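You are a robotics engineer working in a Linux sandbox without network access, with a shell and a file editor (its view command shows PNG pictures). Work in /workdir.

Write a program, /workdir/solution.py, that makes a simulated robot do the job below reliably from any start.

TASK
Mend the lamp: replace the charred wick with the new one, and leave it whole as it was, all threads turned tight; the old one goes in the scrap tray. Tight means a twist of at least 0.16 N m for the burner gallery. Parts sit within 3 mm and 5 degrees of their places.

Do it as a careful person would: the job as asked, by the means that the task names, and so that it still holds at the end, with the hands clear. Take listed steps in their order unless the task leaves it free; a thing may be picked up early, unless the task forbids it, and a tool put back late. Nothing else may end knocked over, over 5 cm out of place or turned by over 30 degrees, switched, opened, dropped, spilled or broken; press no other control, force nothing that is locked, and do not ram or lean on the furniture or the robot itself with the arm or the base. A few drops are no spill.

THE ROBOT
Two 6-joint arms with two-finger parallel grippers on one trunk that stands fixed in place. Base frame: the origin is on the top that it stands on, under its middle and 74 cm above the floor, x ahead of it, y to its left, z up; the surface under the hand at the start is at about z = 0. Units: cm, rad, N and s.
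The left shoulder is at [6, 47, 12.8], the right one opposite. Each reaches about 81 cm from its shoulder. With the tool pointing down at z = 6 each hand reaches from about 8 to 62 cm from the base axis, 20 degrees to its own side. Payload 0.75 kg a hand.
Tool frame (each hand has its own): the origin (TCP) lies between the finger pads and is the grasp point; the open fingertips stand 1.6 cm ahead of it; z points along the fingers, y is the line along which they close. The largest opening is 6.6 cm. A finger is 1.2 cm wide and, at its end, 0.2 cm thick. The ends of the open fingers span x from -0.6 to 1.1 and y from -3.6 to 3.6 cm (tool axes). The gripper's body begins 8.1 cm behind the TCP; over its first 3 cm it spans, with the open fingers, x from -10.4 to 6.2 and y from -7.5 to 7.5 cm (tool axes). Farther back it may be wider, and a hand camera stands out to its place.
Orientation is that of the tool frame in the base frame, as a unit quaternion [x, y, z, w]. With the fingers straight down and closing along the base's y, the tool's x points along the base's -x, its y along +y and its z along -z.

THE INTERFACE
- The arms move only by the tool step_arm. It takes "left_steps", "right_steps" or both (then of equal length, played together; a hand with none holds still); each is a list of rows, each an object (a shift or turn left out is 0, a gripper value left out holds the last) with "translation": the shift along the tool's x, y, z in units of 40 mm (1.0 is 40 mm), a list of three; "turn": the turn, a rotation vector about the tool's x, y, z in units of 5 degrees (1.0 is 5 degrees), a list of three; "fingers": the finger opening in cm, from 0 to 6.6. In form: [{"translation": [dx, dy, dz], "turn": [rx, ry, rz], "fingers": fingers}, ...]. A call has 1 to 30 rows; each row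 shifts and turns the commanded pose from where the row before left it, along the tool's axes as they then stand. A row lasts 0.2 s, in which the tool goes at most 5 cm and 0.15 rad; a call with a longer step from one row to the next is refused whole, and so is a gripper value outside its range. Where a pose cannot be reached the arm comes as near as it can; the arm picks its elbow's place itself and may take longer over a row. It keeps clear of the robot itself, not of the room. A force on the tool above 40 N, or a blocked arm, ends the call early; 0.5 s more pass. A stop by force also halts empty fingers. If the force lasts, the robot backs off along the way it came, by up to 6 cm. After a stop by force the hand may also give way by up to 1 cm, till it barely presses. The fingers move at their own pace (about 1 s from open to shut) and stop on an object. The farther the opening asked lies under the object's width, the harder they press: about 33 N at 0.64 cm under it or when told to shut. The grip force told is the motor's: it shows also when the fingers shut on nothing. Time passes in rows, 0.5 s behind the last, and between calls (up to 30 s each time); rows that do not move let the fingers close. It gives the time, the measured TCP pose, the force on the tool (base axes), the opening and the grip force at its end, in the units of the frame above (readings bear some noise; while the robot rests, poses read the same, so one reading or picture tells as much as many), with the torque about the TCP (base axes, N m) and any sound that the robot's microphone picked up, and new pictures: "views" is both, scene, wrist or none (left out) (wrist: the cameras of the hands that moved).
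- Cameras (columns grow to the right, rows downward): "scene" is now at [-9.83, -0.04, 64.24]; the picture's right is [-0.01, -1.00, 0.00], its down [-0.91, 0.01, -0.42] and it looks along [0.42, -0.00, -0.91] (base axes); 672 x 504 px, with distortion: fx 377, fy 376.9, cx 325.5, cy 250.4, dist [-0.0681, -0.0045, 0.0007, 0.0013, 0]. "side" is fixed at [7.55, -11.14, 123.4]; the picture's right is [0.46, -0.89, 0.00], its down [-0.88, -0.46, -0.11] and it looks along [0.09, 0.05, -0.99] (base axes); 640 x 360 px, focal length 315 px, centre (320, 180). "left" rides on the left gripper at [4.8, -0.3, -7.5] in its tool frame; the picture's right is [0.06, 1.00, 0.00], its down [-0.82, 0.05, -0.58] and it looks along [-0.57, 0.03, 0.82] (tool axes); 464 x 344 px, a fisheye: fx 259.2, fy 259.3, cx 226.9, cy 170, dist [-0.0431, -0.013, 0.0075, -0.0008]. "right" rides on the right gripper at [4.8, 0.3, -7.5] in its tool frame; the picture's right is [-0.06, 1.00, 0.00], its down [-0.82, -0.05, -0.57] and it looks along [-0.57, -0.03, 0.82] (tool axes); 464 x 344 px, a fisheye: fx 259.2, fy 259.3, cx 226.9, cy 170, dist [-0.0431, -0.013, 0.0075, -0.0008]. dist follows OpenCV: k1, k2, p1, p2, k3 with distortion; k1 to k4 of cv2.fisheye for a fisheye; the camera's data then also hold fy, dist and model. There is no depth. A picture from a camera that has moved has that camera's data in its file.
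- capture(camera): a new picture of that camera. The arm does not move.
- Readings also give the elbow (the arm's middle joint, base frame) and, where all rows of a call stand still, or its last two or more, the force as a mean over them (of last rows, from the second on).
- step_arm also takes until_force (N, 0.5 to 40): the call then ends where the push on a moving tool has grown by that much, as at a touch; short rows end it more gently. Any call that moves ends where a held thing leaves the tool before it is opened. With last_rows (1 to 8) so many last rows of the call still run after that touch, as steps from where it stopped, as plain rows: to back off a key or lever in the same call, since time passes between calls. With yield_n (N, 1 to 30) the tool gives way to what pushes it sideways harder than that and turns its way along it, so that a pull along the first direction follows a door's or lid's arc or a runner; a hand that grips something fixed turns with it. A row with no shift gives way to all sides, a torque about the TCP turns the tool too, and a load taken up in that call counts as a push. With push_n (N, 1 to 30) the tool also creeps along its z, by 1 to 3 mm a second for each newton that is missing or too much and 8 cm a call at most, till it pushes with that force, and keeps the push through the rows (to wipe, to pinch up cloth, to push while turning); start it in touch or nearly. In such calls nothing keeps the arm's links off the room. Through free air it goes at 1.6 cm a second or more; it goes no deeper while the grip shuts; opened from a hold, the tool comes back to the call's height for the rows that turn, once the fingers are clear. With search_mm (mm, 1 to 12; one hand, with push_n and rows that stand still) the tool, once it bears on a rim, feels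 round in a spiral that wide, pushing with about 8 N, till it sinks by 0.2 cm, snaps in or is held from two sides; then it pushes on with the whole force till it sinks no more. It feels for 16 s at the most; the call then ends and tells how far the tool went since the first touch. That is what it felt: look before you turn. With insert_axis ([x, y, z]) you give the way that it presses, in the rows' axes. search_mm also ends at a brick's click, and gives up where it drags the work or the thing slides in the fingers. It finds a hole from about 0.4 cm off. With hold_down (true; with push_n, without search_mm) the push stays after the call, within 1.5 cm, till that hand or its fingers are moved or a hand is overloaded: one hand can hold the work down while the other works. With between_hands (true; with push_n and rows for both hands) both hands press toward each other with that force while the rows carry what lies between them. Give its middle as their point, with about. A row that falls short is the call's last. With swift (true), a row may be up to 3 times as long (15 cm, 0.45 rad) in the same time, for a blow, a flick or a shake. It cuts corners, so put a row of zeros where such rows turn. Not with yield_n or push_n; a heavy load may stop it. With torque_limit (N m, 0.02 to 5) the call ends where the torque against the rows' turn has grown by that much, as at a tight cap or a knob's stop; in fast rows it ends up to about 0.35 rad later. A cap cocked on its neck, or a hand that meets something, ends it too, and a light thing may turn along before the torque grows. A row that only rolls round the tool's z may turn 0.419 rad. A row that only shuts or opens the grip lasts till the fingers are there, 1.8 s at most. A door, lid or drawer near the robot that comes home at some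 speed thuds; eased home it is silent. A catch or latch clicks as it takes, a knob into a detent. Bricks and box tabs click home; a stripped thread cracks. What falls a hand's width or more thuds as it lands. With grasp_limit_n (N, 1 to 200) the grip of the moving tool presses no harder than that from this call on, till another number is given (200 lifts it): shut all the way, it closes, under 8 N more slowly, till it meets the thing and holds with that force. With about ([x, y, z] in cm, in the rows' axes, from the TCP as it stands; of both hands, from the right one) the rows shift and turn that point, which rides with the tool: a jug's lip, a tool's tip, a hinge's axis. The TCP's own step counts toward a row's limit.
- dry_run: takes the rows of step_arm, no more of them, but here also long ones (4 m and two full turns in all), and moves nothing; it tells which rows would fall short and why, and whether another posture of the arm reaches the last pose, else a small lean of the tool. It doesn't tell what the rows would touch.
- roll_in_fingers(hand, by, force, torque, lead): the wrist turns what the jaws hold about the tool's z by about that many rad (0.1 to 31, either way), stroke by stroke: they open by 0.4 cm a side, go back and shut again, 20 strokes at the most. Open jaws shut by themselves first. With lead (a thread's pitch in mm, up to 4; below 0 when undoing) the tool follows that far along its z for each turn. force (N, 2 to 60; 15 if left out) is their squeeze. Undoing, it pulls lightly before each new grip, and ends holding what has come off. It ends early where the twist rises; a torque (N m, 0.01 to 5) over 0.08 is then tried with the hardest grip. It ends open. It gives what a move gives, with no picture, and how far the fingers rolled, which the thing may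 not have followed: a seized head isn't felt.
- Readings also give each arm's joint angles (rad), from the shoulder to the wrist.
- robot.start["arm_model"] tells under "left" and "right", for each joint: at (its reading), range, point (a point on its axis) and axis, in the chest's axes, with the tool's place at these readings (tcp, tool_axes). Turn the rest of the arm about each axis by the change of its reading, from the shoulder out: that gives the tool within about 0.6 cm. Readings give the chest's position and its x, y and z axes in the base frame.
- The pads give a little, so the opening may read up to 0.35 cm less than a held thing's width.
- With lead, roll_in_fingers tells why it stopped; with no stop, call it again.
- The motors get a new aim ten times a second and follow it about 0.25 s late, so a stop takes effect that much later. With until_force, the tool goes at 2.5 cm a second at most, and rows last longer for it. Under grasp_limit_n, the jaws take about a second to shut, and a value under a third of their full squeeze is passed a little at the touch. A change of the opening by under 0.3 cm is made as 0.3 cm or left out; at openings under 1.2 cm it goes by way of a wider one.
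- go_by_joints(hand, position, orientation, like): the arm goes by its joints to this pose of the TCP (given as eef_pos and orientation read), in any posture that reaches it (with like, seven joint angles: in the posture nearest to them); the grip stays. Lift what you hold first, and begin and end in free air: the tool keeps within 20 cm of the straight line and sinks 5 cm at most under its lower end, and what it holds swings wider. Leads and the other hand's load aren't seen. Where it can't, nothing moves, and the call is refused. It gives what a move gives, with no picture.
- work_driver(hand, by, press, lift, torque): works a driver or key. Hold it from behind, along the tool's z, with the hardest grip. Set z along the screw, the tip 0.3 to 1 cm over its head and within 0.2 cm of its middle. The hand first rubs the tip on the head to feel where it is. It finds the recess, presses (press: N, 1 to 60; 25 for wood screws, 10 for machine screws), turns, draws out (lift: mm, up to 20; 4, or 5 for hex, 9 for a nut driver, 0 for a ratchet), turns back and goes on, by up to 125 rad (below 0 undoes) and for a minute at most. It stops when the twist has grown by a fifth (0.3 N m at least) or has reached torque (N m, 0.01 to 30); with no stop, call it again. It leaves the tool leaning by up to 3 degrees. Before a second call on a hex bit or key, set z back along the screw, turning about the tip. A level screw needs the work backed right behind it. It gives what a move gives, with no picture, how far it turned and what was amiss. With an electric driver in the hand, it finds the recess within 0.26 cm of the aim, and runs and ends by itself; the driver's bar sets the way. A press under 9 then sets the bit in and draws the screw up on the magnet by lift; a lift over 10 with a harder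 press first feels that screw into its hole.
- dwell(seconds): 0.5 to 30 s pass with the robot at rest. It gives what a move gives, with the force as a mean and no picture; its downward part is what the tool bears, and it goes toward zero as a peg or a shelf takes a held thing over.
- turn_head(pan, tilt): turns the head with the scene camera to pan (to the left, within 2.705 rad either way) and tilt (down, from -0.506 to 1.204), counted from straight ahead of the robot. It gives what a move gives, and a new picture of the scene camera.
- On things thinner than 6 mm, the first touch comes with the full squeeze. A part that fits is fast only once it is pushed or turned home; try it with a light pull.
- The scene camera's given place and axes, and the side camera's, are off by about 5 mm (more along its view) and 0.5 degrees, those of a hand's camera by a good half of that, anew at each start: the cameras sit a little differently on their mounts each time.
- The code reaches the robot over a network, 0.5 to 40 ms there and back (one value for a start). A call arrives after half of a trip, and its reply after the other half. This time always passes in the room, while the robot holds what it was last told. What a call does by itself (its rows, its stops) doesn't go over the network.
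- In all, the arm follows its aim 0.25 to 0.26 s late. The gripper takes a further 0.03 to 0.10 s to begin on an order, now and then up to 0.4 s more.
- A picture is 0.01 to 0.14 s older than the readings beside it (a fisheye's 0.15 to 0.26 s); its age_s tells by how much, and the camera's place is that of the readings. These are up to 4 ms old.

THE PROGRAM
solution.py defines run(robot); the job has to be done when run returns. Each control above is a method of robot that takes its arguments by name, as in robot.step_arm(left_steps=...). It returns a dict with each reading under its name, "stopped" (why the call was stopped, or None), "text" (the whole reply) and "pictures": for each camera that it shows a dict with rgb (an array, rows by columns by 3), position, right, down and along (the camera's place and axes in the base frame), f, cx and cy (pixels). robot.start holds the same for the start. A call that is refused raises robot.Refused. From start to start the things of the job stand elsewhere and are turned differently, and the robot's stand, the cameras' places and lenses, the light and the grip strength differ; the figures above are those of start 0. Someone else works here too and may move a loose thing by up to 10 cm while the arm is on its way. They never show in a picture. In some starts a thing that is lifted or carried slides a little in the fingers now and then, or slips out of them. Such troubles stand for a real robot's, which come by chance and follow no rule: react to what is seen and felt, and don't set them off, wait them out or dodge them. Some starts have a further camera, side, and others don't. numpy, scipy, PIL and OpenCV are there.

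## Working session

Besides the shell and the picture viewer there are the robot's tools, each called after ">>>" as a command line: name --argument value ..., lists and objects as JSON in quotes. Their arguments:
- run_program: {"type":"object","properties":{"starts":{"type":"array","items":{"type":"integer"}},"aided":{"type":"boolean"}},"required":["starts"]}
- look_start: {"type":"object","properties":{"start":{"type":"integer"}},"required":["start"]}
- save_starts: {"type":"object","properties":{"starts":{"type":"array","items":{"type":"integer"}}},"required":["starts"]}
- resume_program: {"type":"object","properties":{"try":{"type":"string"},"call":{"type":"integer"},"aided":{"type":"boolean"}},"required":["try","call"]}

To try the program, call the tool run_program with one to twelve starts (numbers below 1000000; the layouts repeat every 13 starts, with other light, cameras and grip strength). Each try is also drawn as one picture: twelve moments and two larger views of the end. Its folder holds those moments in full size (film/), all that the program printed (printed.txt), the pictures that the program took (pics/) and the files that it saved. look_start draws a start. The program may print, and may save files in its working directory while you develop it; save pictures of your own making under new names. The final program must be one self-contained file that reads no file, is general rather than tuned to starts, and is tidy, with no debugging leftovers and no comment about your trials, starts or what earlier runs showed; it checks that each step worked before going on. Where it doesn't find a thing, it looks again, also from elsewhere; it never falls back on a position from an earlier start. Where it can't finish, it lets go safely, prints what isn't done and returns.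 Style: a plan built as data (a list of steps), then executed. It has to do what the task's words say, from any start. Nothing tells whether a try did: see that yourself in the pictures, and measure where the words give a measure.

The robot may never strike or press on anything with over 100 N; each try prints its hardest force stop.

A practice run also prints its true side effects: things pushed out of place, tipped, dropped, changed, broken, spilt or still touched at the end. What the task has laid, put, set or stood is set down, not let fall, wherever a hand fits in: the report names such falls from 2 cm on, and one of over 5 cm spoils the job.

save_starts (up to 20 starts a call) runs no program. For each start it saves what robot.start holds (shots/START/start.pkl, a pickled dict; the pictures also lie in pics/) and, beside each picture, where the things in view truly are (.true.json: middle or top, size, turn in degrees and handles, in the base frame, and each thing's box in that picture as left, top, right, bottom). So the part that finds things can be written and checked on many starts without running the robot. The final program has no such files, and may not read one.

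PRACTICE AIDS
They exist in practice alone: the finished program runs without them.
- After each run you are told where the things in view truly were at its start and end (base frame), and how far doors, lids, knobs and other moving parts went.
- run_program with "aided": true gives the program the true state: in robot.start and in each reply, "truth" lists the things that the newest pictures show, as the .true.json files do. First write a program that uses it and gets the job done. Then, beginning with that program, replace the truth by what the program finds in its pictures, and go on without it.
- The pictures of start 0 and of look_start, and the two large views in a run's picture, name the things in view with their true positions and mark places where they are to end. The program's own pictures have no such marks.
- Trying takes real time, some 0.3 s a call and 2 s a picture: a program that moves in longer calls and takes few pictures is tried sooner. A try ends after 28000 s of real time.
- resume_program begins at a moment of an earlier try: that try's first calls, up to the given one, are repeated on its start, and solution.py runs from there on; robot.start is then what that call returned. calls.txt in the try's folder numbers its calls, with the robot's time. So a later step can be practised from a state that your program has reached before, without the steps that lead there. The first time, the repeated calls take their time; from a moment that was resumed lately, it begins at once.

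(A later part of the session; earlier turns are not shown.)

```bash
cd /workdir && sed -n 330,664p src/f_job.py
```

```text
        place, frame = arm.pose()
        on_lamp = norm(flat(pose.foot - self.lamp.foot)) < 3
        if on_lamp and not self.pull(most):
            self.note(part)
            return False
        self.note(part, in_hand=pose.into(place, frame))
        rise = max(part.entry + 1.5 - pose.foot[2] + self.lamp.foot[2], 1) if on_lamp else 2.5
        for height in np.linspace(0, rise, int(rise / 2.6) + 2)[1:]:
            if place[2] + height > arm.pose()[0][2]:
                arm.move(place + height * UP, frame, pace=0.5, within=0.2)
        self.see_held(arm.look())
        return True

    def fetch(self, part):
        """Take a part, wherever it is, and lift it clear."""
        if self.held is part:
            return
        if part in self.mounted and part not in (SHADE, CHIMNEY):
            self.steady_lamp()
        pose, frame = self.approach(part)
        self.grip(part, pose, frame)
        if not self.lift(part, pose):
            raise Trouble(f'the {part.name} does not come off')

    def set_down(self, spot):
        """Stand the held part on a spot, by touch."""
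        arm, part = self.right, self.held
        self.travel(arm, *self.hand_for(spot + 3.5 * UP))
        self.see_held(arm.look())
        place, frame = self.hand_for(spot)
        arm.move(place + 1.5 * UP, frame, within=0.4)
        if not -1.2 < arm.feel_down(place, frame, -1.0, 2.0) < 2.0:
            raise Trouble(f'the {part.name} does not meet the bench where it should')
        self.note(part, loose=self.pose_of(part))
        self.let_go()

    def line_up(self, part, aside):
        """Bring the held part over the lamp's axis, both measured in the same picture."""
        arm = self.right
        self.travel(arm, *self.hand_for(self.lamp.at(part.entry + 1.8)))
        for _ in range(3):
            picture = arm.look()
            self.see_held(picture)
            if part is not SHADE:
                self.see_lamp(arm, picture)
            place, frame = self.hand_for(self.lamp.at(part.entry + 1.5) + aside)
            off = norm(place - arm.pose()[0])
            arm.move(place, frame, pace=0.6, within=0.12)
            if off < 0.7:
                break

    def seat(self, part, aside):
        """Lower the held part onto its seat; where it catches, try again."""
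        arm = self.right
        for nudge in NUDGES:
            self.line_up(part, aside + flat(nudge))
            over, seat = arm.pose(), self.seat_of(part).foot
            place, frame = self.hand_for(seat + aside + flat(nudge))
            if arm.feel_down(place, frame, -0.5, 1.5) > -0.5:
                return self.note(part)
            arm.move(*over, pace=0.5, learn=False)
        raise Trouble(f'the {part.name} catches on its way down')

    def snap_home(self):
        """Press the gripped spreader down till its catch is heard."""
        arm = self.right
        arm.heard, (place, frame) = '', arm.pose()
        for force in range(8, 38, 2):
            arm.press(arm.pose()[0] * UP + flat(place), frame, -force * UP)
            if arm.heard or arm.force[2] > 34:
                break
        if not arm.heard:
            raise Trouble('the flame spreader does not snap home')

    def misfit(self, part):
        """How far (a vector) and by how many degrees a part on the lamp sits off its place."""
        arm, middle = self.right, part.shape.height / 2
        for view in [None] * (part is not SHADE) + LAMP_VIEWS[:1] + LAMP_VIEWS[:1:-1]:
            picture = self.view_lamp(arm, self.lamp.foot, *view) if view else arm.look()
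            if picture is None:
                continue
            lamp = self.see_lamp(arm, picture)
            if part is SHADE:
                cover = [(each.shape, lamp.moved(each.home * lamp.axis)) for each in (SHADE, GALLERY)]
                self.lamp = fit_shape(picture, BASE, lamp, cover, 6, (1, 1, 0.05), 0.2).upright(13.5)
                seen = fit_shape(picture, part.shape, self.seat_of(part), [(BASE, self.lamp)], 8, (1, 1, 0.05), 3)
            else:
                seen = self.see_part(part, picture)
            if seen and seen.share > 0.55:
                return seen.at(middle) - self.seat_of(part).at(middle), degrees_between(seen.axis, UP)
        raise Trouble(f'the {part.name} is not seen on the lamp')

    def stroke(self, sense):
        """Take the gallery with the wrist rolled right back; gives a function that turns it to an angle."""
        arm = self.right
        self.steady_lamp()
        for _ in range(2):
            before, frame = self.lamp, tool_frame(arm.chain.heading(self.lamp.foot), 0, -sense * STROKE)
            self.travel(arm, self.seat_of(GALLERY).at(GALLERY.grip + STAND_OFF), frame)
            self.see_lamp(arm, arm.look())
            if norm(self.lamp.foot - before.foot) < 1.5:
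                break
        self.grip(GALLERY, self.seat_of(GALLERY), frame)
        (place, frame), unwound, height = arm.pose(), self.unwound, self.seat_of(GALLERY).foot[2]

        def turn_to(angle):
            self.unwound = unwound - sense * angle
            rise = self.seat_of(GALLERY).foot[2] - height
            arm.follow(arm.line(place + rise * UP, frame @ turn_by(np.radians(sense * angle) * UP), 1.5), learn=False)
            return sense * arm.torque[2]

        return turn_to

    # ------------------------------------------------------------ the steps

    def survey(self):
        self.scan(Picture(self.robot.start['pictures']['scene']))
        for arm in (self.left, self.right):
            arm.jaws(OPEN)
            self.stand_clear(arm)
        for picture in self.overviews():
            self.scan(picture)
            if self.lamp and self.tray and NEW_WICK in self.loose:
                return
        raise Trouble('the lamp, the scrap tray and the new wick are not all found')

    def calibrate(self, side):
        """Look at the lamp from several sides to learn how the arm truly stands."""
        arm, views, landmark = getattr(self, side), [], self.lamp.at(18)
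        for view in LAMP_VIEWS:
            picture = self.view_lamp(arm, landmark, *view)
            if picture is None:
                continue
            if not views:
                arm.find_mount(picture)
                picture = arm.placed(picture)
            guesses = [Pose(flat(landmark) + rise * UP, UP) for rise in (0, -1.5, 1.5)]
            seen = sight(picture, WHOLE_LAMP, guesses, 4 if views else 7, (), 1.0, 6)
            if seen.share > 0.6:
                views.append((arm.q, Pose(seen.at(18), seen.axis).into(*arm.pose())))
                found = arm.calibrate(views, landmark)
        if len(views) < 3:
            raise Trouble(f'the {side} camera does not see the lamp')
        if arm is self.right:
            self.lamp = Pose(flat(found), UP)
        self.stand_clear(arm)

    def steady_lamp(self):
        """Press the open left fingers on the lamp's foot, astride its stem, unless they still press there."""
        arm = self.left
        if self.steadied and norm(self.steadied[0] - self.lamp.foot) < 0.8 and self.steadied[1] is arm.order:
            return
        self.free_lamp()
        for _ in range(2):
            place, frame = self.way_to_foot()
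            self.travel(arm, place, frame)
            foot = self.see_lamp(arm, arm.look()).upright(4).foot
            if norm(foot - self.lamp.foot) < 2.5:
                break
            self.lamp = Pose(flat(foot), UP)
        place = foot + HOLD_HEIGHT * UP - HOLD_SHORT * flat(frame[:, 2]) / norm(frame[:2, 2]) - frame @ FINGERTIP
        self.steadied = (self.lamp.foot, None)
        arm.move(place + 0.5 * UP - 2.5 * frame[:, 2], frame, within=0.15)
        arm.move(place + 0.7 * UP, frame, pace=0.5, within=0.12)
        if abs(arm.feel_down(place, frame, -0.6, 0.8)) > 0.6:
            raise Trouble("the left fingers do not meet the lamp's foot")
        for share in (0.5, 0.8, 1.0):
            arm.press(arm.pose()[0] * UP + flat(place), frame, -share * HOLD_FORCE * UP)
        if arm.force[2] < 0.6 * HOLD_FORCE:
            raise Trouble("the left fingers do not press on the lamp's foot")
        self.steadied = (self.lamp.foot, arm.order)

    def free_lamp(self):
        arm = self.left
        if self.steadied:
            self.steadied = None
            arm.relax()
            place, frame = arm.pose()
            arm.move(place + 0.5 * UP - 2.5 * frame[:, 2], frame, pace=0.5, learn=False)
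            arm.move(place - 7 * frame[:, 2], frame)

    def leave_lamp(self):
        self.free_lamp()
        self.stand_clear(self.left)

    def put_aside(self, part):
        self.fetch(part)
        self.scan(next(self.overviews()))
        self.set_down(self.free_spot())
        if not self.locate(part, self.right.look()):
            raise Trouble(f'the {part.name} does not stand where it was put')

    def unscrew(self, part):
        """Turn the gallery off its thread, and lift it."""
        while part in self.mounted:
            if self.unwound > 360 * (THREAD_TURNS + 4):
                raise Trouble('the gallery does not come off its thread')
            turn_to = self.stroke(-1)
            for angle in [10, 20] + list(range(30, 2 * STROKE + 1, 30)):
                if turn_to(angle) > 1.2:
                    raise Trouble('the gallery resists')
            pose = Pose(self.right.pose()[0] - part.grip * UP, UP)
            if self.unwound < 360 * THREAD_TURNS + 60 or not self.lift(part, pose, 12):
                self.let_go()

    def scrap(self, part):
        """Stand a part in the middle of the scrap tray, unless it is seen in it."""
        for _ in range(3):
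            if part in self.loose:
                seen = self.locate(part, self.view_tray())
                if seen and norm(flat(seen.foot) - self.tray[0]) < 2.5:
                    return
            self.fetch(part)
            self.view_tray()
            self.set_down(self.tray[0] + TRAY_FLOOR * UP)
        raise Trouble(f'the {part.name} is not seen in the scrap tray')

    def put_on(self, part):
        """Seat a part on the lamp and measure how it sits; if badly, seat it anew."""
        aside = np.zeros(3)
        for _ in range(3):
            self.fetch(part)
            if part is GALLERY:
                self.unwound = 360 * THREAD_TURNS
            if part is SPREADER:
                self.steady_lamp()
            self.seat(part, aside)
            if part is SPREADER:
                self.snap_home()
            self.let_go()
            off, tilt = self.misfit(part)
            print(f'  it sits {10 * norm(off):.1f} mm and {tilt:.1f} degrees off its place')
            if norm(off) < part.slack and tilt < 3:
                return
            aside -= np.clip(flat(off), -0.25, 0.25)
        if norm(off) > 0.3 or tilt > 5:
            raise Trouble(f'the {part.name} does not sit in its place')

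    def tighten(self, part):
        """Screw the gallery down till the twist has grown by TIGHT over what it takes to run."""
        running, twist = [], 0.0
        while twist < TIGHT:
            if self.unwound < -360 * 3:
                raise Trouble('the gallery does not get tight')
            turn_to, angle = self.stroke(1), 0
            while angle < 2 * STROKE and twist < TIGHT:
                angle += 10 if twist < 0.1 and angle > 8 else 2
                running.append(turn_to(angle))
                twist = running[-1] - np.clip(np.median(running), 0.1, 0.2)
            self.let_go()
        early, self.unwound = self.unwound > 360, 0.0
        off, tilt = self.misfit(part)
        print(f'  the twist is {twist:.2f} N m; it sits {10 * norm(off):.1f} mm and {tilt:.1f} degrees off its place')
        if early or norm(off) > 0.3 or tilt > 5:
            raise Trouble('the gallery has stuck before its seat')

    def finish(self):
        self.stand_clear(self.right)

    # ------------------------------------------------------------ troubles

    def recover(self):
        """After a trouble: get the right hand free, with or without its part, and look the bench over."""
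        arm, part = self.right, self.held
        arm.relax()
        if part and arm.opening < part.width - 0.8:
            self.note(part, loose=Pose(flat(self.pose_of(part).foot), UP))
        if not (self.held and self.lift(part, self.pose_of(part))) and arm.opening < OPEN - 0.2:
            self.let_go()
        if self.steadied:
            self.steadied = (self.lamp.foot, None)
        self.scan(next(self.overviews()))

    def put_held_down(self):
        if self.held:
            self.set_down(self.free_spot())


PLAN = [
    ('find the things', Job.survey),
    ('gauge the right arm', Job.calibrate, 'right'),
    ('gauge the left arm', Job.calibrate, 'left'),
    ('take the shade off', Job.put_aside, SHADE),
    ('take the chimney off', Job.put_aside, CHIMNEY),
    ("hold the lamp's foot", Job.steady_lamp),
    ('pull the flame spreader out', Job.put_aside, SPREADER),
    ('unscrew the burner gallery', Job.unscrew, GALLERY),
    ('put the burner gallery aside', Job.put_aside, GALLERY),
    ('put the charred wick in the scrap tray', Job.scrap, OLD_WICK),
    ('fit the new wick', Job.put_on, NEW_WICK),
    ('put the burner gallery on', Job.put_on, GALLERY),
    ('screw the burner gallery tight', Job.tighten, GALLERY),
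    ('press the flame spreader in', Job.put_on, SPREADER),
    ("let go of the lamp's foot", Job.leave_lamp),
    ('put the chimney on', Job.put_on, CHIMNEY),
    ('put the shade on', Job.put_on, SHADE),
    ('see that the charred wick is still in the tray', Job.scrap, OLD_WICK),
    ('stand clear', Job.finish),
]
GIVING_UP = [
    ('put down what is in the hand', Job.put_held_down),
    ("let go of the lamp's foot", Job.leave_lamp),
    ('stand clear', Job.finish),
]
ATTEMPTS = 4


def tried(job, action, *arguments):
    try:
        action(job, *arguments)
        return True
    except (Trouble, job.robot.Refused) as trouble:
        print(f'  {trouble}')
        return False


def carry_out(job, title, action, *arguments):
    """Do one step, with fresh attempts where it fails; tells whether it is done."""
    print(title)
    for _ in range(ATTEMPTS):
        if tried(job, action, *arguments):
            return True
        tried(job, Job.recover)
    return False


def run(robot):
    job = Job(robot)
    for index, step in enumerate(PLAN):
        if not carry_out(job, *step):
            for last_step in GIVING_UP:
                carry_out(job, *last_step)
            print('NOT DONE:', '; '.join(title for title, *_ in PLAN[index:]))
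            return
    print('The lamp is mended.')
```

```bash
cd /workdir && cat dev/harness.py dev/mk.sh dev/mock.py dev/lib.py dev/show.py dev/crop.py dev/mv.py dev/ev.py
```

```text
# ======================= dev harness (not part of the final program) =======================
import pickle, sys, types, io, traceback, time as _time
np.set_printoptions(precision=2, suppress=True, linewidth=220)
_m = types.ModuleType('prog'); sys.modules['prog'] = _m
for _k, _c in list(globals().items()):
    if isinstance(_c, type) and _c.__module__ == __name__:
        _c.__module__ = 'prog'; setattr(_m, _k, _c)
_PARTS = {p.name: p for p in (SHADE, CHIMNEY, SPREADER, GALLERY, OLD_WICK, NEW_WICK)}
_TN = {'shade': 'lamp shade', 'chimney': 'lamp chimney'}
_D = dict(pics=[], moves=[], step='', truth={}, quiet=0)
class _Robot:
    def __init__(self, robot, n): self._r, self.n, self.start, self.Refused = robot, n, robot.start, robot.Refused
    def __getattr__(self, k):
        if k.startswith('_'): raise AttributeError(k)
        def call(**kw):
            self.n += 1
            r = getattr(self._r, k)(**kw); _D['r'] = r
            if r.get('pictures'): _D['truth'] = {t['name']: t for t in r.get('truth') or []}
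            if r.get('stopped') or r.get('heard'): print(f"     [{self.n}] t={r.get('t')} {k} stopped={r.get('stopped')} heard={r.get('heard')}")
            return r
        return call
def _name(shape):
    return 'lamp' if shape in (BASE, WHOLE_LAMP) else 'holder' if shape is HOLDER else next((p.name for p in _PARTS.values() if p.shape is shape), '?')
def _report(kind, picture, shape, pose, s):
    n = _name(shape); t = _D['truth'].get('lamp base' if n == 'lamp' else _TN.get(n, n)); h = 7 if n == 'lamp' else shape.height/2
    tr = f" | err {s.at(h)-t['centre']} true tilt {t['tilt']}" if t else ''
    print(f"     {kind} #{len(_D['pics'])-1} {n}: at {s.at(h)} moved {s.at(h)-pose.at(h)} tilt {np.degrees(s.axis[:2])} n={s.count} share={s.share:.2f}{tr}")
    if _D['pics'] and picture.rgb is _D['pics'][-1]['pic'].rgb: _D['pics'][-1]['fits'].append((n, shape is WHOLE_LAMP, s, picture.place, picture.frame))
_sight, _fit = sight, fit_shape
def sight(picture, shape, pose, *a, **k):
    _D['quiet'] += 1; s = _sight(picture, shape, pose, *a, **k); _D['quiet'] -= 1
    _report(f'sight{a[0]}', picture, shape, pose, s); return s
def fit_shape(picture, shape, pose, *a, **k):
    s = _fit(picture, shape, pose, *a, **k)
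    if not _D['quiet']: _report('fit', picture, shape, pose, s)
    return s
_pattern = find_pattern
def find_pattern(*a):
    r = _pattern(*a); print('     pattern', 'tray' if a[1] is TRAY_PATTERN else 'leaflet', round(float(r[0]), 2), r[1], r[2]); return r
def _wrap(cls, name, after):
    f = getattr(cls, name)
    def g(self, *a, **k):
        r = f(self, *a, **k); after(self, r, *a, **k); return r
    setattr(cls, name, g)
def _looked(self, pic):
    job = _D['job']; small = copy.copy(pic)
    _D['pics'].append(dict(pic=small, side=self.side, step=_D['step'], truth=_D['truth'], fits=[], tool=self.pose(), mount=self.mount, call=self.robot.n,
                           held=job.held and job.held.name, mounted=[p.name for p in job.mounted]))
_wrap(Arm, 'look', _looked)
_wrap(Arm, 'move', lambda s, r, place, *a, **k: VERBOSE and print(f"     {s.side} move {place} err {(s.pose()[0]-place)*10} mm F {s.force}"))
_wrap(Arm, 'jaws', lambda s, r, *a: print(f"     {s.side} jaws {a} -> {s.opening} F {s.force}"))
_wrap(Arm, 'feel', lambda s, r, goal, frame, way, *a, **k: print(f"     [{s.robot.n}] {s.side} feel {a} {k} past {r:.2f} off {(s.pose()[0]-goal-r*way)*10} mm F {s.force} w {s.opening}"))
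_wrap(Arm, 'calibrate', lambda s, r, *a: print(f"     calib {np.degrees(s.errors)} {r}"))
_wrap(Arm, 'find_mount', lambda s, r, *a: print(f"     mount {s.mount[0]}"))
_wrap(Job, 'free_spot', lambda s, r: print(f"     spot {r}"))
_wrap(Job, 'travel', lambda s, r, arm, place, frame: print(f"     [{s.robot.n}] {arm.side} travel {place} z {frame[:, 2]} q {np.degrees(arm.q).round()} err {arm.pose()[0]-place}"))
_follow = Arm.follow
def _follow_logged(self, path, learn=True):
    q0, fr = self.q, self.friction.copy(); _follow(self, path, learn)
    _D['moves'].append(dict(side=self.side, step=_D['step'], q0=q0, aim=path[-1], n=len(path), q=self.q, order=self.order, fr=fr, F=self.force, T=self.torque, learn=learn, call=self.robot.n, held=bool(_D['job'].held), t=_D['r']['t']))
Arm.follow = _follow_logged
class _P(pickle.Pickler):
    def persistent_id(self, o): return o.name if isinstance(o, Part) else 'robot' if isinstance(o, _Robot) else None
def run(robot):
    first = 0
    if RESUME:
        n, first, blob = pickle.load(open(RESUME, 'rb')); robot = _Robot(robot, n)
        u = pickle.Unpickler(io.BytesIO(blob)); u.persistent_load = lambda k: robot if k == 'robot' else _PARTS[k]; job = u.load()
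    else:
        robot = _Robot(robot, 0); _D['truth'] = {t['name']: t for t in robot.start.get('truth') or []}; job = Job(robot)
    _D['job'] = job
    try:
        for index, step in list(enumerate(PLAN))[first:LAST]:
            _D['step'] = step[0]; b = io.BytesIO(); _P(b).dump(job); pickle.dump((robot.n, index, b.getvalue()), open(f'state_{index}.pkl', 'wb'))
            print(f"== {index} at call {robot.n} t={_D.get('r', {}).get('t')} cpu={_time.process_time():.0f}: ", end='')
            if not carry_out(job, *step):
                job.give_up(); print('NOT DONE from', index); return
        print('ALL DONE', robot.n)
    except Exception:
        print(traceback.format_exc())
    finally:
        for p in _D['pics']: p['pic'].hidden = np.packbits(p['pic'].hidden)
        pickle.dump((_D['pics'], _D['moves']), open('log.pkl', 'wb'))
#!/bin/bash
# usage: mk.sh [final | RESUME-path|- [LAST [VERBOSE]]]
cd /workdir
if [ "$1" = final ]; then cat src/*.py > solution.py; exit; fi
R=None; [ -n "$1" ] && [ "$1" != - ] && R="'/workdir/runs/$1'"
{ cat src/*.py; echo; echo "RESUME, LAST, VERBOSE = $R, ${2:-None}, ${3:-0}"; cat dev/harness.py; } > solution.py
"""kinematic dry run of the plan on saved starts"""
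from lib import *
import os, time, traceback
P=load_src(); UP=P.UP; norm=np.linalg.norm
def shot(s):
    st=pickle.load(open(f'/workdir/shots/{s}/start.pkl','rb'))
    return st,{t['name']:t for f in glob.glob(f'/workdir/shots/{s}/pics/*.true.json') for t in json.load(open(f))['things']}
class Robot:
    class Refused(Exception): pass
    def __init__(self,st): self.start=st
def scanned(s,job,st,tr,fresh=False):
    f=f'/workdir/shots/{s}/scan.pkl'
    if fresh or not os.path.exists(f):
        job.scan(P.Picture(st['pictures']['scene']))
        w=job.loose.get(P.NEW_WICK)
        pickle.dump((job.lamp and job.lamp.foot,job.bench,job.leaflet,job.tray,job.holder,w and w.foot),open(f,'wb'))
    lamp,job.bench,job.leaflet,job.tray,job.holder,w=pickle.load(open(f,'rb'))
    job.lamp=None if lamp is None else P.Pose(lamp,UP)
    if w is not None: job.loose[P.NEW_WICK]=P.Pose(w,UP)
S=dict(rows=0,log=[])
def follow(self,path,learn=True):
    S['rows']+=len(path)+4.5; self.q=self.order=path[-1].copy()
def jaws(self,o,squeeze=200):
    self.opening=o if o else (S['part'].width if self.side=='right' else 0); S['rows']+=12
def feel(self,goal,frame,way,touch,beyond,lag=.35,step=.25):
    past=0 if way[2]<0 else beyond+.1
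    self.follow(self.line(goal+past*way,frame,step)); return past
P.Arm.follow=follow; P.Arm.jaws=jaws; P.Arm.look=lambda s:None; P.Arm.feel=feel
P.Job.see_lamp=lambda s,a,p:s.lamp
P.Job.see_part=lambda s,part,*a,**k:s.pose_of(part)
P.Job.snap_home=lambda s:None; P.Job.check_seated=lambda *a:None
_grip=P.Job.grip
def grip(s,part,*a): S['part']=part; _grip(s,part,*a)
P.Job.grip=grip
_route=P.plan_route
def route(arm,goal,room,load):
    t=time.time(); S['last']=(arm,goal,room,load); r=_route(arm,goal,room,load)
    path=np.array(P.eased_path(arm.q,r,1.0)); g=room.clearance(*arm.chain.balls(path,arm.opening,load))
    S['log'].append(f"{arm.side[0]}{len(r)}:{g.min():.1f}/{time.time()-t:.1f}s"); return r
P.plan_route=route
_spot=P.Job.free_spot
def spot(s):
    r=_spot(s); S['log'].append(f'spot({r[0]:.0f},{r[1]:.0f})'); return r
P.Job.free_spot=spot
_way=P.Job.way_to
def way(s,part,pose):
    f=_way(s,part,pose); S['log'].append(f"way(l{np.degrees(np.arccos(-f[2,2])):.0f},s{(np.degrees(np.arctan2(-f[0,1],f[1,1]))-s.right.chain.heading(pose.foot)):.0f})"); return f
P.Job.way_to=way
def play(s,verbose=True,fresh=False,change=None):
    st,tr=shot(s); job=P.Job(Robot(st)); scanned(s,job,st,tr,fresh); S['job']=job; S['rows']=0
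    e=lambda a,n:None if a is None else (a[:2]-np.array(tr[n]['centre'][:2])).round(1) if n in tr else a[:2]
    w=job.loose.get(P.NEW_WICK)
    print('START',s,'lamp',job.lamp and job.lamp.foot[:2],e(job.lamp and job.lamp.foot,'lamp base'),'wick',e(w and w.foot,'new wick'),'tray',e(job.tray and job.tray[0],'scrap tray'),'holder',e(job.holder,'wooden holder'),'leaflet',job.leaflet)
    if w is None: job.loose[P.NEW_WICK]=P.Pose(P.flat(tr['new wick']['centre']),UP)
    if job.tray is None: job.tray=[P.flat(tr['scrap tray']['centre']),tr['scrap tray']['yaw']]
    if change: change(job)
    for title,action,*args in P.PLAN:
        S['log']=[]
        try:
            if action is P.Job.survey:
                for a in (job.left,job.right): job.stand_clear(a)
            elif action is P.Job.calibrate:
                a=getattr(job,args[0]); n=0
                for back,height,lean,roll in P.CALIBRATION_VIEWS:
                    h=a.chain.heading(job.lamp.foot); fr=P.tool_frame(h,lean,roll)
                    pl=job.lamp.foot+height*UP-np.outer(back+np.arange(0,12,2),P.level(h)); fine=job.ease(a,pl,np.array([fr]*len(pl)),job.room(a))>2
                    if fine.any(): job.travel(a,pl[fine.argmax()],fr); n+=1
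                S['log'].append(f'views={n}'); job.stand_clear(a)
            elif action is P.Job.tighten:
                job.stroke(1,9.5); job.let_go()
            else: action(job,*args)
        except P.Trouble as t:
            print('  FAIL',title,t,' '.join(S['log'])); return False
        if verbose: print('  ',title[:28].ljust(28),' '.join(S['log']))
    print('   ok',int(S['rows']*.2),'s'); return True
if __name__=='__main__':
    for s in sys.argv[2:]: play(int(s),'v' in sys.argv[1],'f' in sys.argv[1])
"""offline helpers: load src modules into one namespace, convert old logs"""
import sys, glob, pickle, json, types, numpy as np, cv2
np.set_printoptions(precision=2, suppress=True, linewidth=200)
def load_src(*names):
    m = types.ModuleType('prog'); sys.modules['prog'] = m
    for f in sorted(glob.glob('/workdir/src/*.py')):
        if not names or f.split('/')[-1][0] in names: exec(compile(open(f).read(), f, 'exec'), m.__dict__)
    return m
def montage(ims, cols, out='/workdir/view/a.png'):
    h=max(i.shape[0] for i in ims); w=max(i.shape[1] for i in ims); rows=(len(ims)+cols-1)//cols
    M=np.zeros((rows*h,cols*w,3),np.uint8)
    for k,i in enumerate(ims): M[k//cols*h:k//cols*h+i.shape[0],k%cols*w:k%cols*w+i.shape[1]]=i
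    cv2.imwrite(out,M)
def label(im,t):
    im=np.ascontiguousarray(im); cv2.putText(im,t,(5,16),0,.5,(0,255,255),1,cv2.LINE_AA); return im
def draw(P, pic, items, S=1.0, crop=None, text=''):
    """items: (shape,pose[,others]); crop: half size in px round the first item"""
    im = cv2.resize(pic.rgb[..., ::-1], None, fx=S, fy=S, interpolation=cv2.INTER_CUBIC); c=None
    for it in items:
        e = P.outline(pic, *it); e = e.only(pic.shows(e.pixels))
        if not len(e.points): continue
        if c is None: c=(e.pixels.min(0)+e.pixels.max(0))/2
        tg, g = P.seek_edges(pic.blurred(.6), e, 2); good=(g>0)&(np.linalg.norm(tg-e.pixels,axis=1)<1)
        for p, k in zip(e.pixels, good):
            cv2.circle(im, tuple(np.round(((p+.5)*S-.5)*16).astype(int)), 14, (255, 0, 255) if k else (0, 0, 255), -1, cv2.LINE_AA, 4)
    if crop and c is not None:
        x0,y0=np.clip(c-crop,0,pic.size-2*crop); im=im[int(y0*S):int((y0+2*crop)*S),int(x0*S):int((x0+2*crop)*S)]
    return label(im[::-1, ::-1].copy() if pic.fisheye else im, text)
def old(P, run):
    sys.path.insert(0,'/workdir/dev'); import sol
    out=[]
    for tag,c in pickle.load(open(glob.glob(f'/workdir/runs/{run:03d}_*')[0]+'/log.pkl','rb')):
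        p=P.Picture(dict(rgb=c.rgb,position=c.p,right=c.R[:,0],down=c.R[:,1],along=c.R[:,2],f=c.f[0],fy=c.f[1],cx=c.c[0],cy=c.c[1],model=c.model,dist=c.k))
        if getattr(c,'mask',None) is not None: p.hidden=c.mask
        p.truth={t['name']:t for t in (getattr(c,'truth',None) or [])}; p.tag=tag; p.mount=getattr(c,'mount',None); p.width=getattr(c,'width',None); p.id=f'{run}/{len(out)}'
        out.append(p)
    return out
def bundle(P, profs, views, sig, reaches=(6,4,3,2,2)):
    """views: [pic,pose,others]"""
    key=sorted({(p[0],p[1]) for pr in profs for p in pr}); V0=np.array(key,float); V=V0.copy()
    S=np.array([sig(*k) if k[0]>0 else (1e-4,1e-4) for k in key],float)
    cur=lambda d: [[(round(float(V[key.index(p[:2])][0]),d),round(float(V[key.index(p[:2])][1]),d))+tuple(p[2:]) for p in pr] for pr in profs]
    segs=[(key.index(a[:2]),key.index(b[:2])) for pr in profs for a,b in zip(pr,pr[1:])]
    for reach in reaches:
        sh=P.Shape(*cur(4)); n=len(V)*2
        H=np.diag(1/S.ravel()**2); b=((V0-V)/S**2).ravel(); shares=[]
        for v in views:
            pic=v[0]; pose=P.fit_shape(pic,sh,v[1],v[2],reach,**(v[3] if len(v)>3 else {})); shares.append(pose.share)
            if len(v)<5: v[1]=pose
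            if pose.count<8: continue
            e=P.outline(pic,sh,pose,v[2]); e=e.only(pic.shows(e.pixels)); tg,g=P.seek_edges(pic.blurred(.6),e,reach)
            X=e.points; G=np.stack([((pic.pixels(X+1e-3*a)-e.pixels)*e.normals).sum(1)*1e3 for a in np.eye(3)],1)
            F=P.frame_along(pose.axis); Y=X-pose.foot; Jp=np.c_[G,np.cross(Y,G)@F[:,:2]]; Gl=G@F; L=Y@F
            r=np.linalg.norm(L[:,:2],axis=1); gr=(Gl[:,:2]*L[:,:2]).sum(1)/r; rz=np.c_[r,L[:,2]]
            A=V[[s[0] for s in segs]]; B=V[[s[1] for s in segs]]
            u=np.clip(((rz[:,None]-A)*(B-A)).sum(-1)/np.maximum(((B-A)**2).sum(-1),1e-9),0,1); d=np.linalg.norm(A+u[...,None]*(B-A)-rz[:,None],axis=-1); k=d.argmin(1)
            Js=np.zeros((len(X),n))
            for i,kk in enumerate(k):
                for j,a in zip(segs[kk],(1-u[i,kk],u[i,kk])): Js[i,2*j]+=a*gr[i]; Js[i,2*j+1]+=a*Gl[i,2]
            res=((tg-e.pixels)*e.normals).sum(1); w=np.minimum(g/8,1)/(1+(res/max(.7,reach/2))**2)
            pr=np.r_[[1/(v[3].get('shift',3) if len(v)>3 else 3)**2]*3,[1/np.radians(v[3].get('tilt',5) if len(v)>3 else 5)**2]*2]
            Ap=(Jp.T*w)@Jp+np.diag(pr); Bp=(Jp.T*w)@Js; K=np.linalg.solve(Ap,Bp)
            H+=(Js.T*w)@Js-Bp.T@K; b+=(Js.T*w)@res-K.T@((Jp.T*w)@res)
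        V=V+np.linalg.solve(H,b).reshape(-1,2)
        print(reach,'share',np.round(np.mean(shares),3),end='; ')
    sd=np.sqrt(np.diag(np.linalg.inv(H))).reshape(-1,2); print()
    for pr in profs: print('  '.join(f"({V[key.index(p[:2])][0]:.2f}±{sd[key.index(p[:2])][0]:.2f},{V[key.index(p[:2])][1]:.2f}±{sd[key.index(p[:2])][1]:.2f})" for p in pr))
    print(cur(2)); return cur(3)
def rdir(run):
    r,_,s=str(run).partition('/'); return glob.glob(f'/workdir/runs/{int(r):03d}_start{s or "*"}')[0]
def log(P, run):
    d=rdir(run); pics,moves=pickle.load(open(d+'/log.pkl','rb'))
    for p in pics:
        h,w=p['pic'].rgb.shape[:2]; p['pic'].hidden=np.unpackbits(p['pic'].hidden)[:h*w].reshape(h,w)>0
    return pics,moves
def shape_of(P,n,whole=False):
    return P.WHOLE_LAMP if whole else P.BASE if n=='lamp' else P.HOLDER if n=='holder' else {p.name:p.shape for p in (P.SHADE,P.CHIMNEY,P.SPREADER,P.GALLERY,P.OLD_WICK,P.NEW_WICK)}[n]
def chain_of(P,run,side):
    s=int(rdir(run).split('start')[-1]); return P.Chain(pickle.load(open(f'/workdir/shots/{s if s<33 else 0}/start.pkl','rb')),side)
def plot(series, cols=3, size=330, out='/workdir/view/a.png'):
    """series: list of (title, [(x,y),...])"""
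    ims=[]; cs=[(255,255,255),(0,200,255),(255,120,0),(0,255,0),(255,0,255),(0,0,255),(255,255,0)]
    for t,sets in series:
        im=np.zeros((size,size,3),np.uint8); X=np.concatenate([s[0] for s in sets]); Y=np.concatenate([s[1] for s in sets])
        x0,x1,y0,y1=X.min(),X.max()+1e-9,Y.min(),Y.max()+1e-9
        f=lambda x,y:(int(20+(x-x0)/(x1-x0)*(size-40)),int(size-20-(y-y0)/(y1-y0)*(size-50)))
        cv2.line(im,f(0,y0),f(0,y1),(90,90,90)); cv2.line(im,f(x0,0),f(x1,0),(90,90,90))
        for k,(x,y) in enumerate(sets):
            for a,b in zip(x,y): cv2.circle(im,f(a,b),2,cs[k%7],-1)
        cv2.putText(im,f"{t} x {x0:.3g}..{x1:.3g} y {y0:.3g}..{y1:.3g}",(3,14),0,.42,(0,255,255),1,cv2.LINE_AA); ims.append(im)
    montage(ims,cols,out)
from lib import *
P=load_src(); run=sys.argv[1]; pics,_=log(P,run); ims=[]
ids=[int(a) for a in sys.argv[2:]]; S=1.5 if len(ids)<=4 else 1.0
for i in ids:
    p=pics[i]; pic=p['pic']; last={}
    for n,whole,s,place,frame in p['fits']: last[n]=(shape_of(P,n,whole),s); pic=pic.seen_from(place,frame)
    items=[(sh,s,[o for m,o in last.items() if m!=n]) for n,(sh,s) in last.items()]
    ims.append(draw(P,pic,items,S,None,f"{i} {p['step'][:26]}"))
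montage(ims,2 if len(ids)<=4 else 3)
from lib import *
P=load_src(); ims=[]
S=float(sys.argv[1]); half=int(sys.argv[2]); name=sys.argv[3]
for a in sys.argv[4:]:
    run,i=a.rsplit(':',1); pics,_=log(P,run); p=pics[int(i)]; pic=p['pic']; last={}
    for n,whole,s,place,frame in p['fits']: last[n]=(shape_of(P,n,whole),s); pic=pic.seen_from(place,frame)
    k=next(n for n in last if name in n); sh,s=last[k]
    ims.append(draw(P,pic,[(sh,s,[o for m,o in last.items() if m!=k])],S,half,a))
montage(ims,3 if S*half*2<470 else 2)
from lib import *
P=load_src(); run=sys.argv[1]; _,moves=log(P,run); a,b=int(sys.argv[2]),int(sys.argv[3]); ch={s:chain_of(P,run,s) for s in ('left','right')}
for m in moves:
    if a<=m['call']<=b:
        c=ch[m['side']]; p=c.pose(m['q'])[0]; print(m['call'],m['side'][0],m['n'],'at',p,'lag',((p-c.pose(m['aim'])[0])*10).round(1),'ord',((p-c.pose(m['order'])[0])*10).round(0),'dq',((m['q']-m['aim'])*1e3).round(0).astype(int),'F',m['F'].round(1),'T',m['T'])
from lib import *
P=load_src(); TN={'shade':'lamp shade','chimney':'lamp chimney'}
parts={p.name:p for p in (P.SHADE,P.CHIMNEY,P.SPREADER,P.GALLERY,P.OLD_WICK,P.NEW_WICK)}
for run in sys.argv[1:]:
    pics,_=log(P,run); last={}; out=[]; lastheld=None
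    for i,p in enumerate(pics):
        for n,t in p['truth'].items():
            if 'centre' not in t: continue
            c=np.array(t['centre'])
            if n in last and np.linalg.norm(c-last[n][0])>1.5 and not (p['held'] and TN.get(p['held'],p['held'])==n) and not last[n][2]: out.append(f"{n} moved {c-last[n][0]} between #{last[n][1]} and #{i} ({p['step']})")
            last[n]=(c,i,p['held'] and TN.get(p['held'],p['held'])==n)
        if p['held'] and TN.get(p['held'],p['held']) in p['truth']:
            q=parts[p['held']]; t=p['truth'][TN.get(q.name,q.name)]; f=[f[2] for f in p['fits'] if f[0]==q.name]
            tcp,tool=p['tool']; d=(tcp+tool@np.array(q.bite))[2]-(t['centre'][2]-q.shape.height/2+q.grip)
            if abs(d)>.35 or t['tilt']>4: out.append(f"#{i} {q.name} {d:.1f} {t['tilt']}")
    print(run,'; '.join(out))
```

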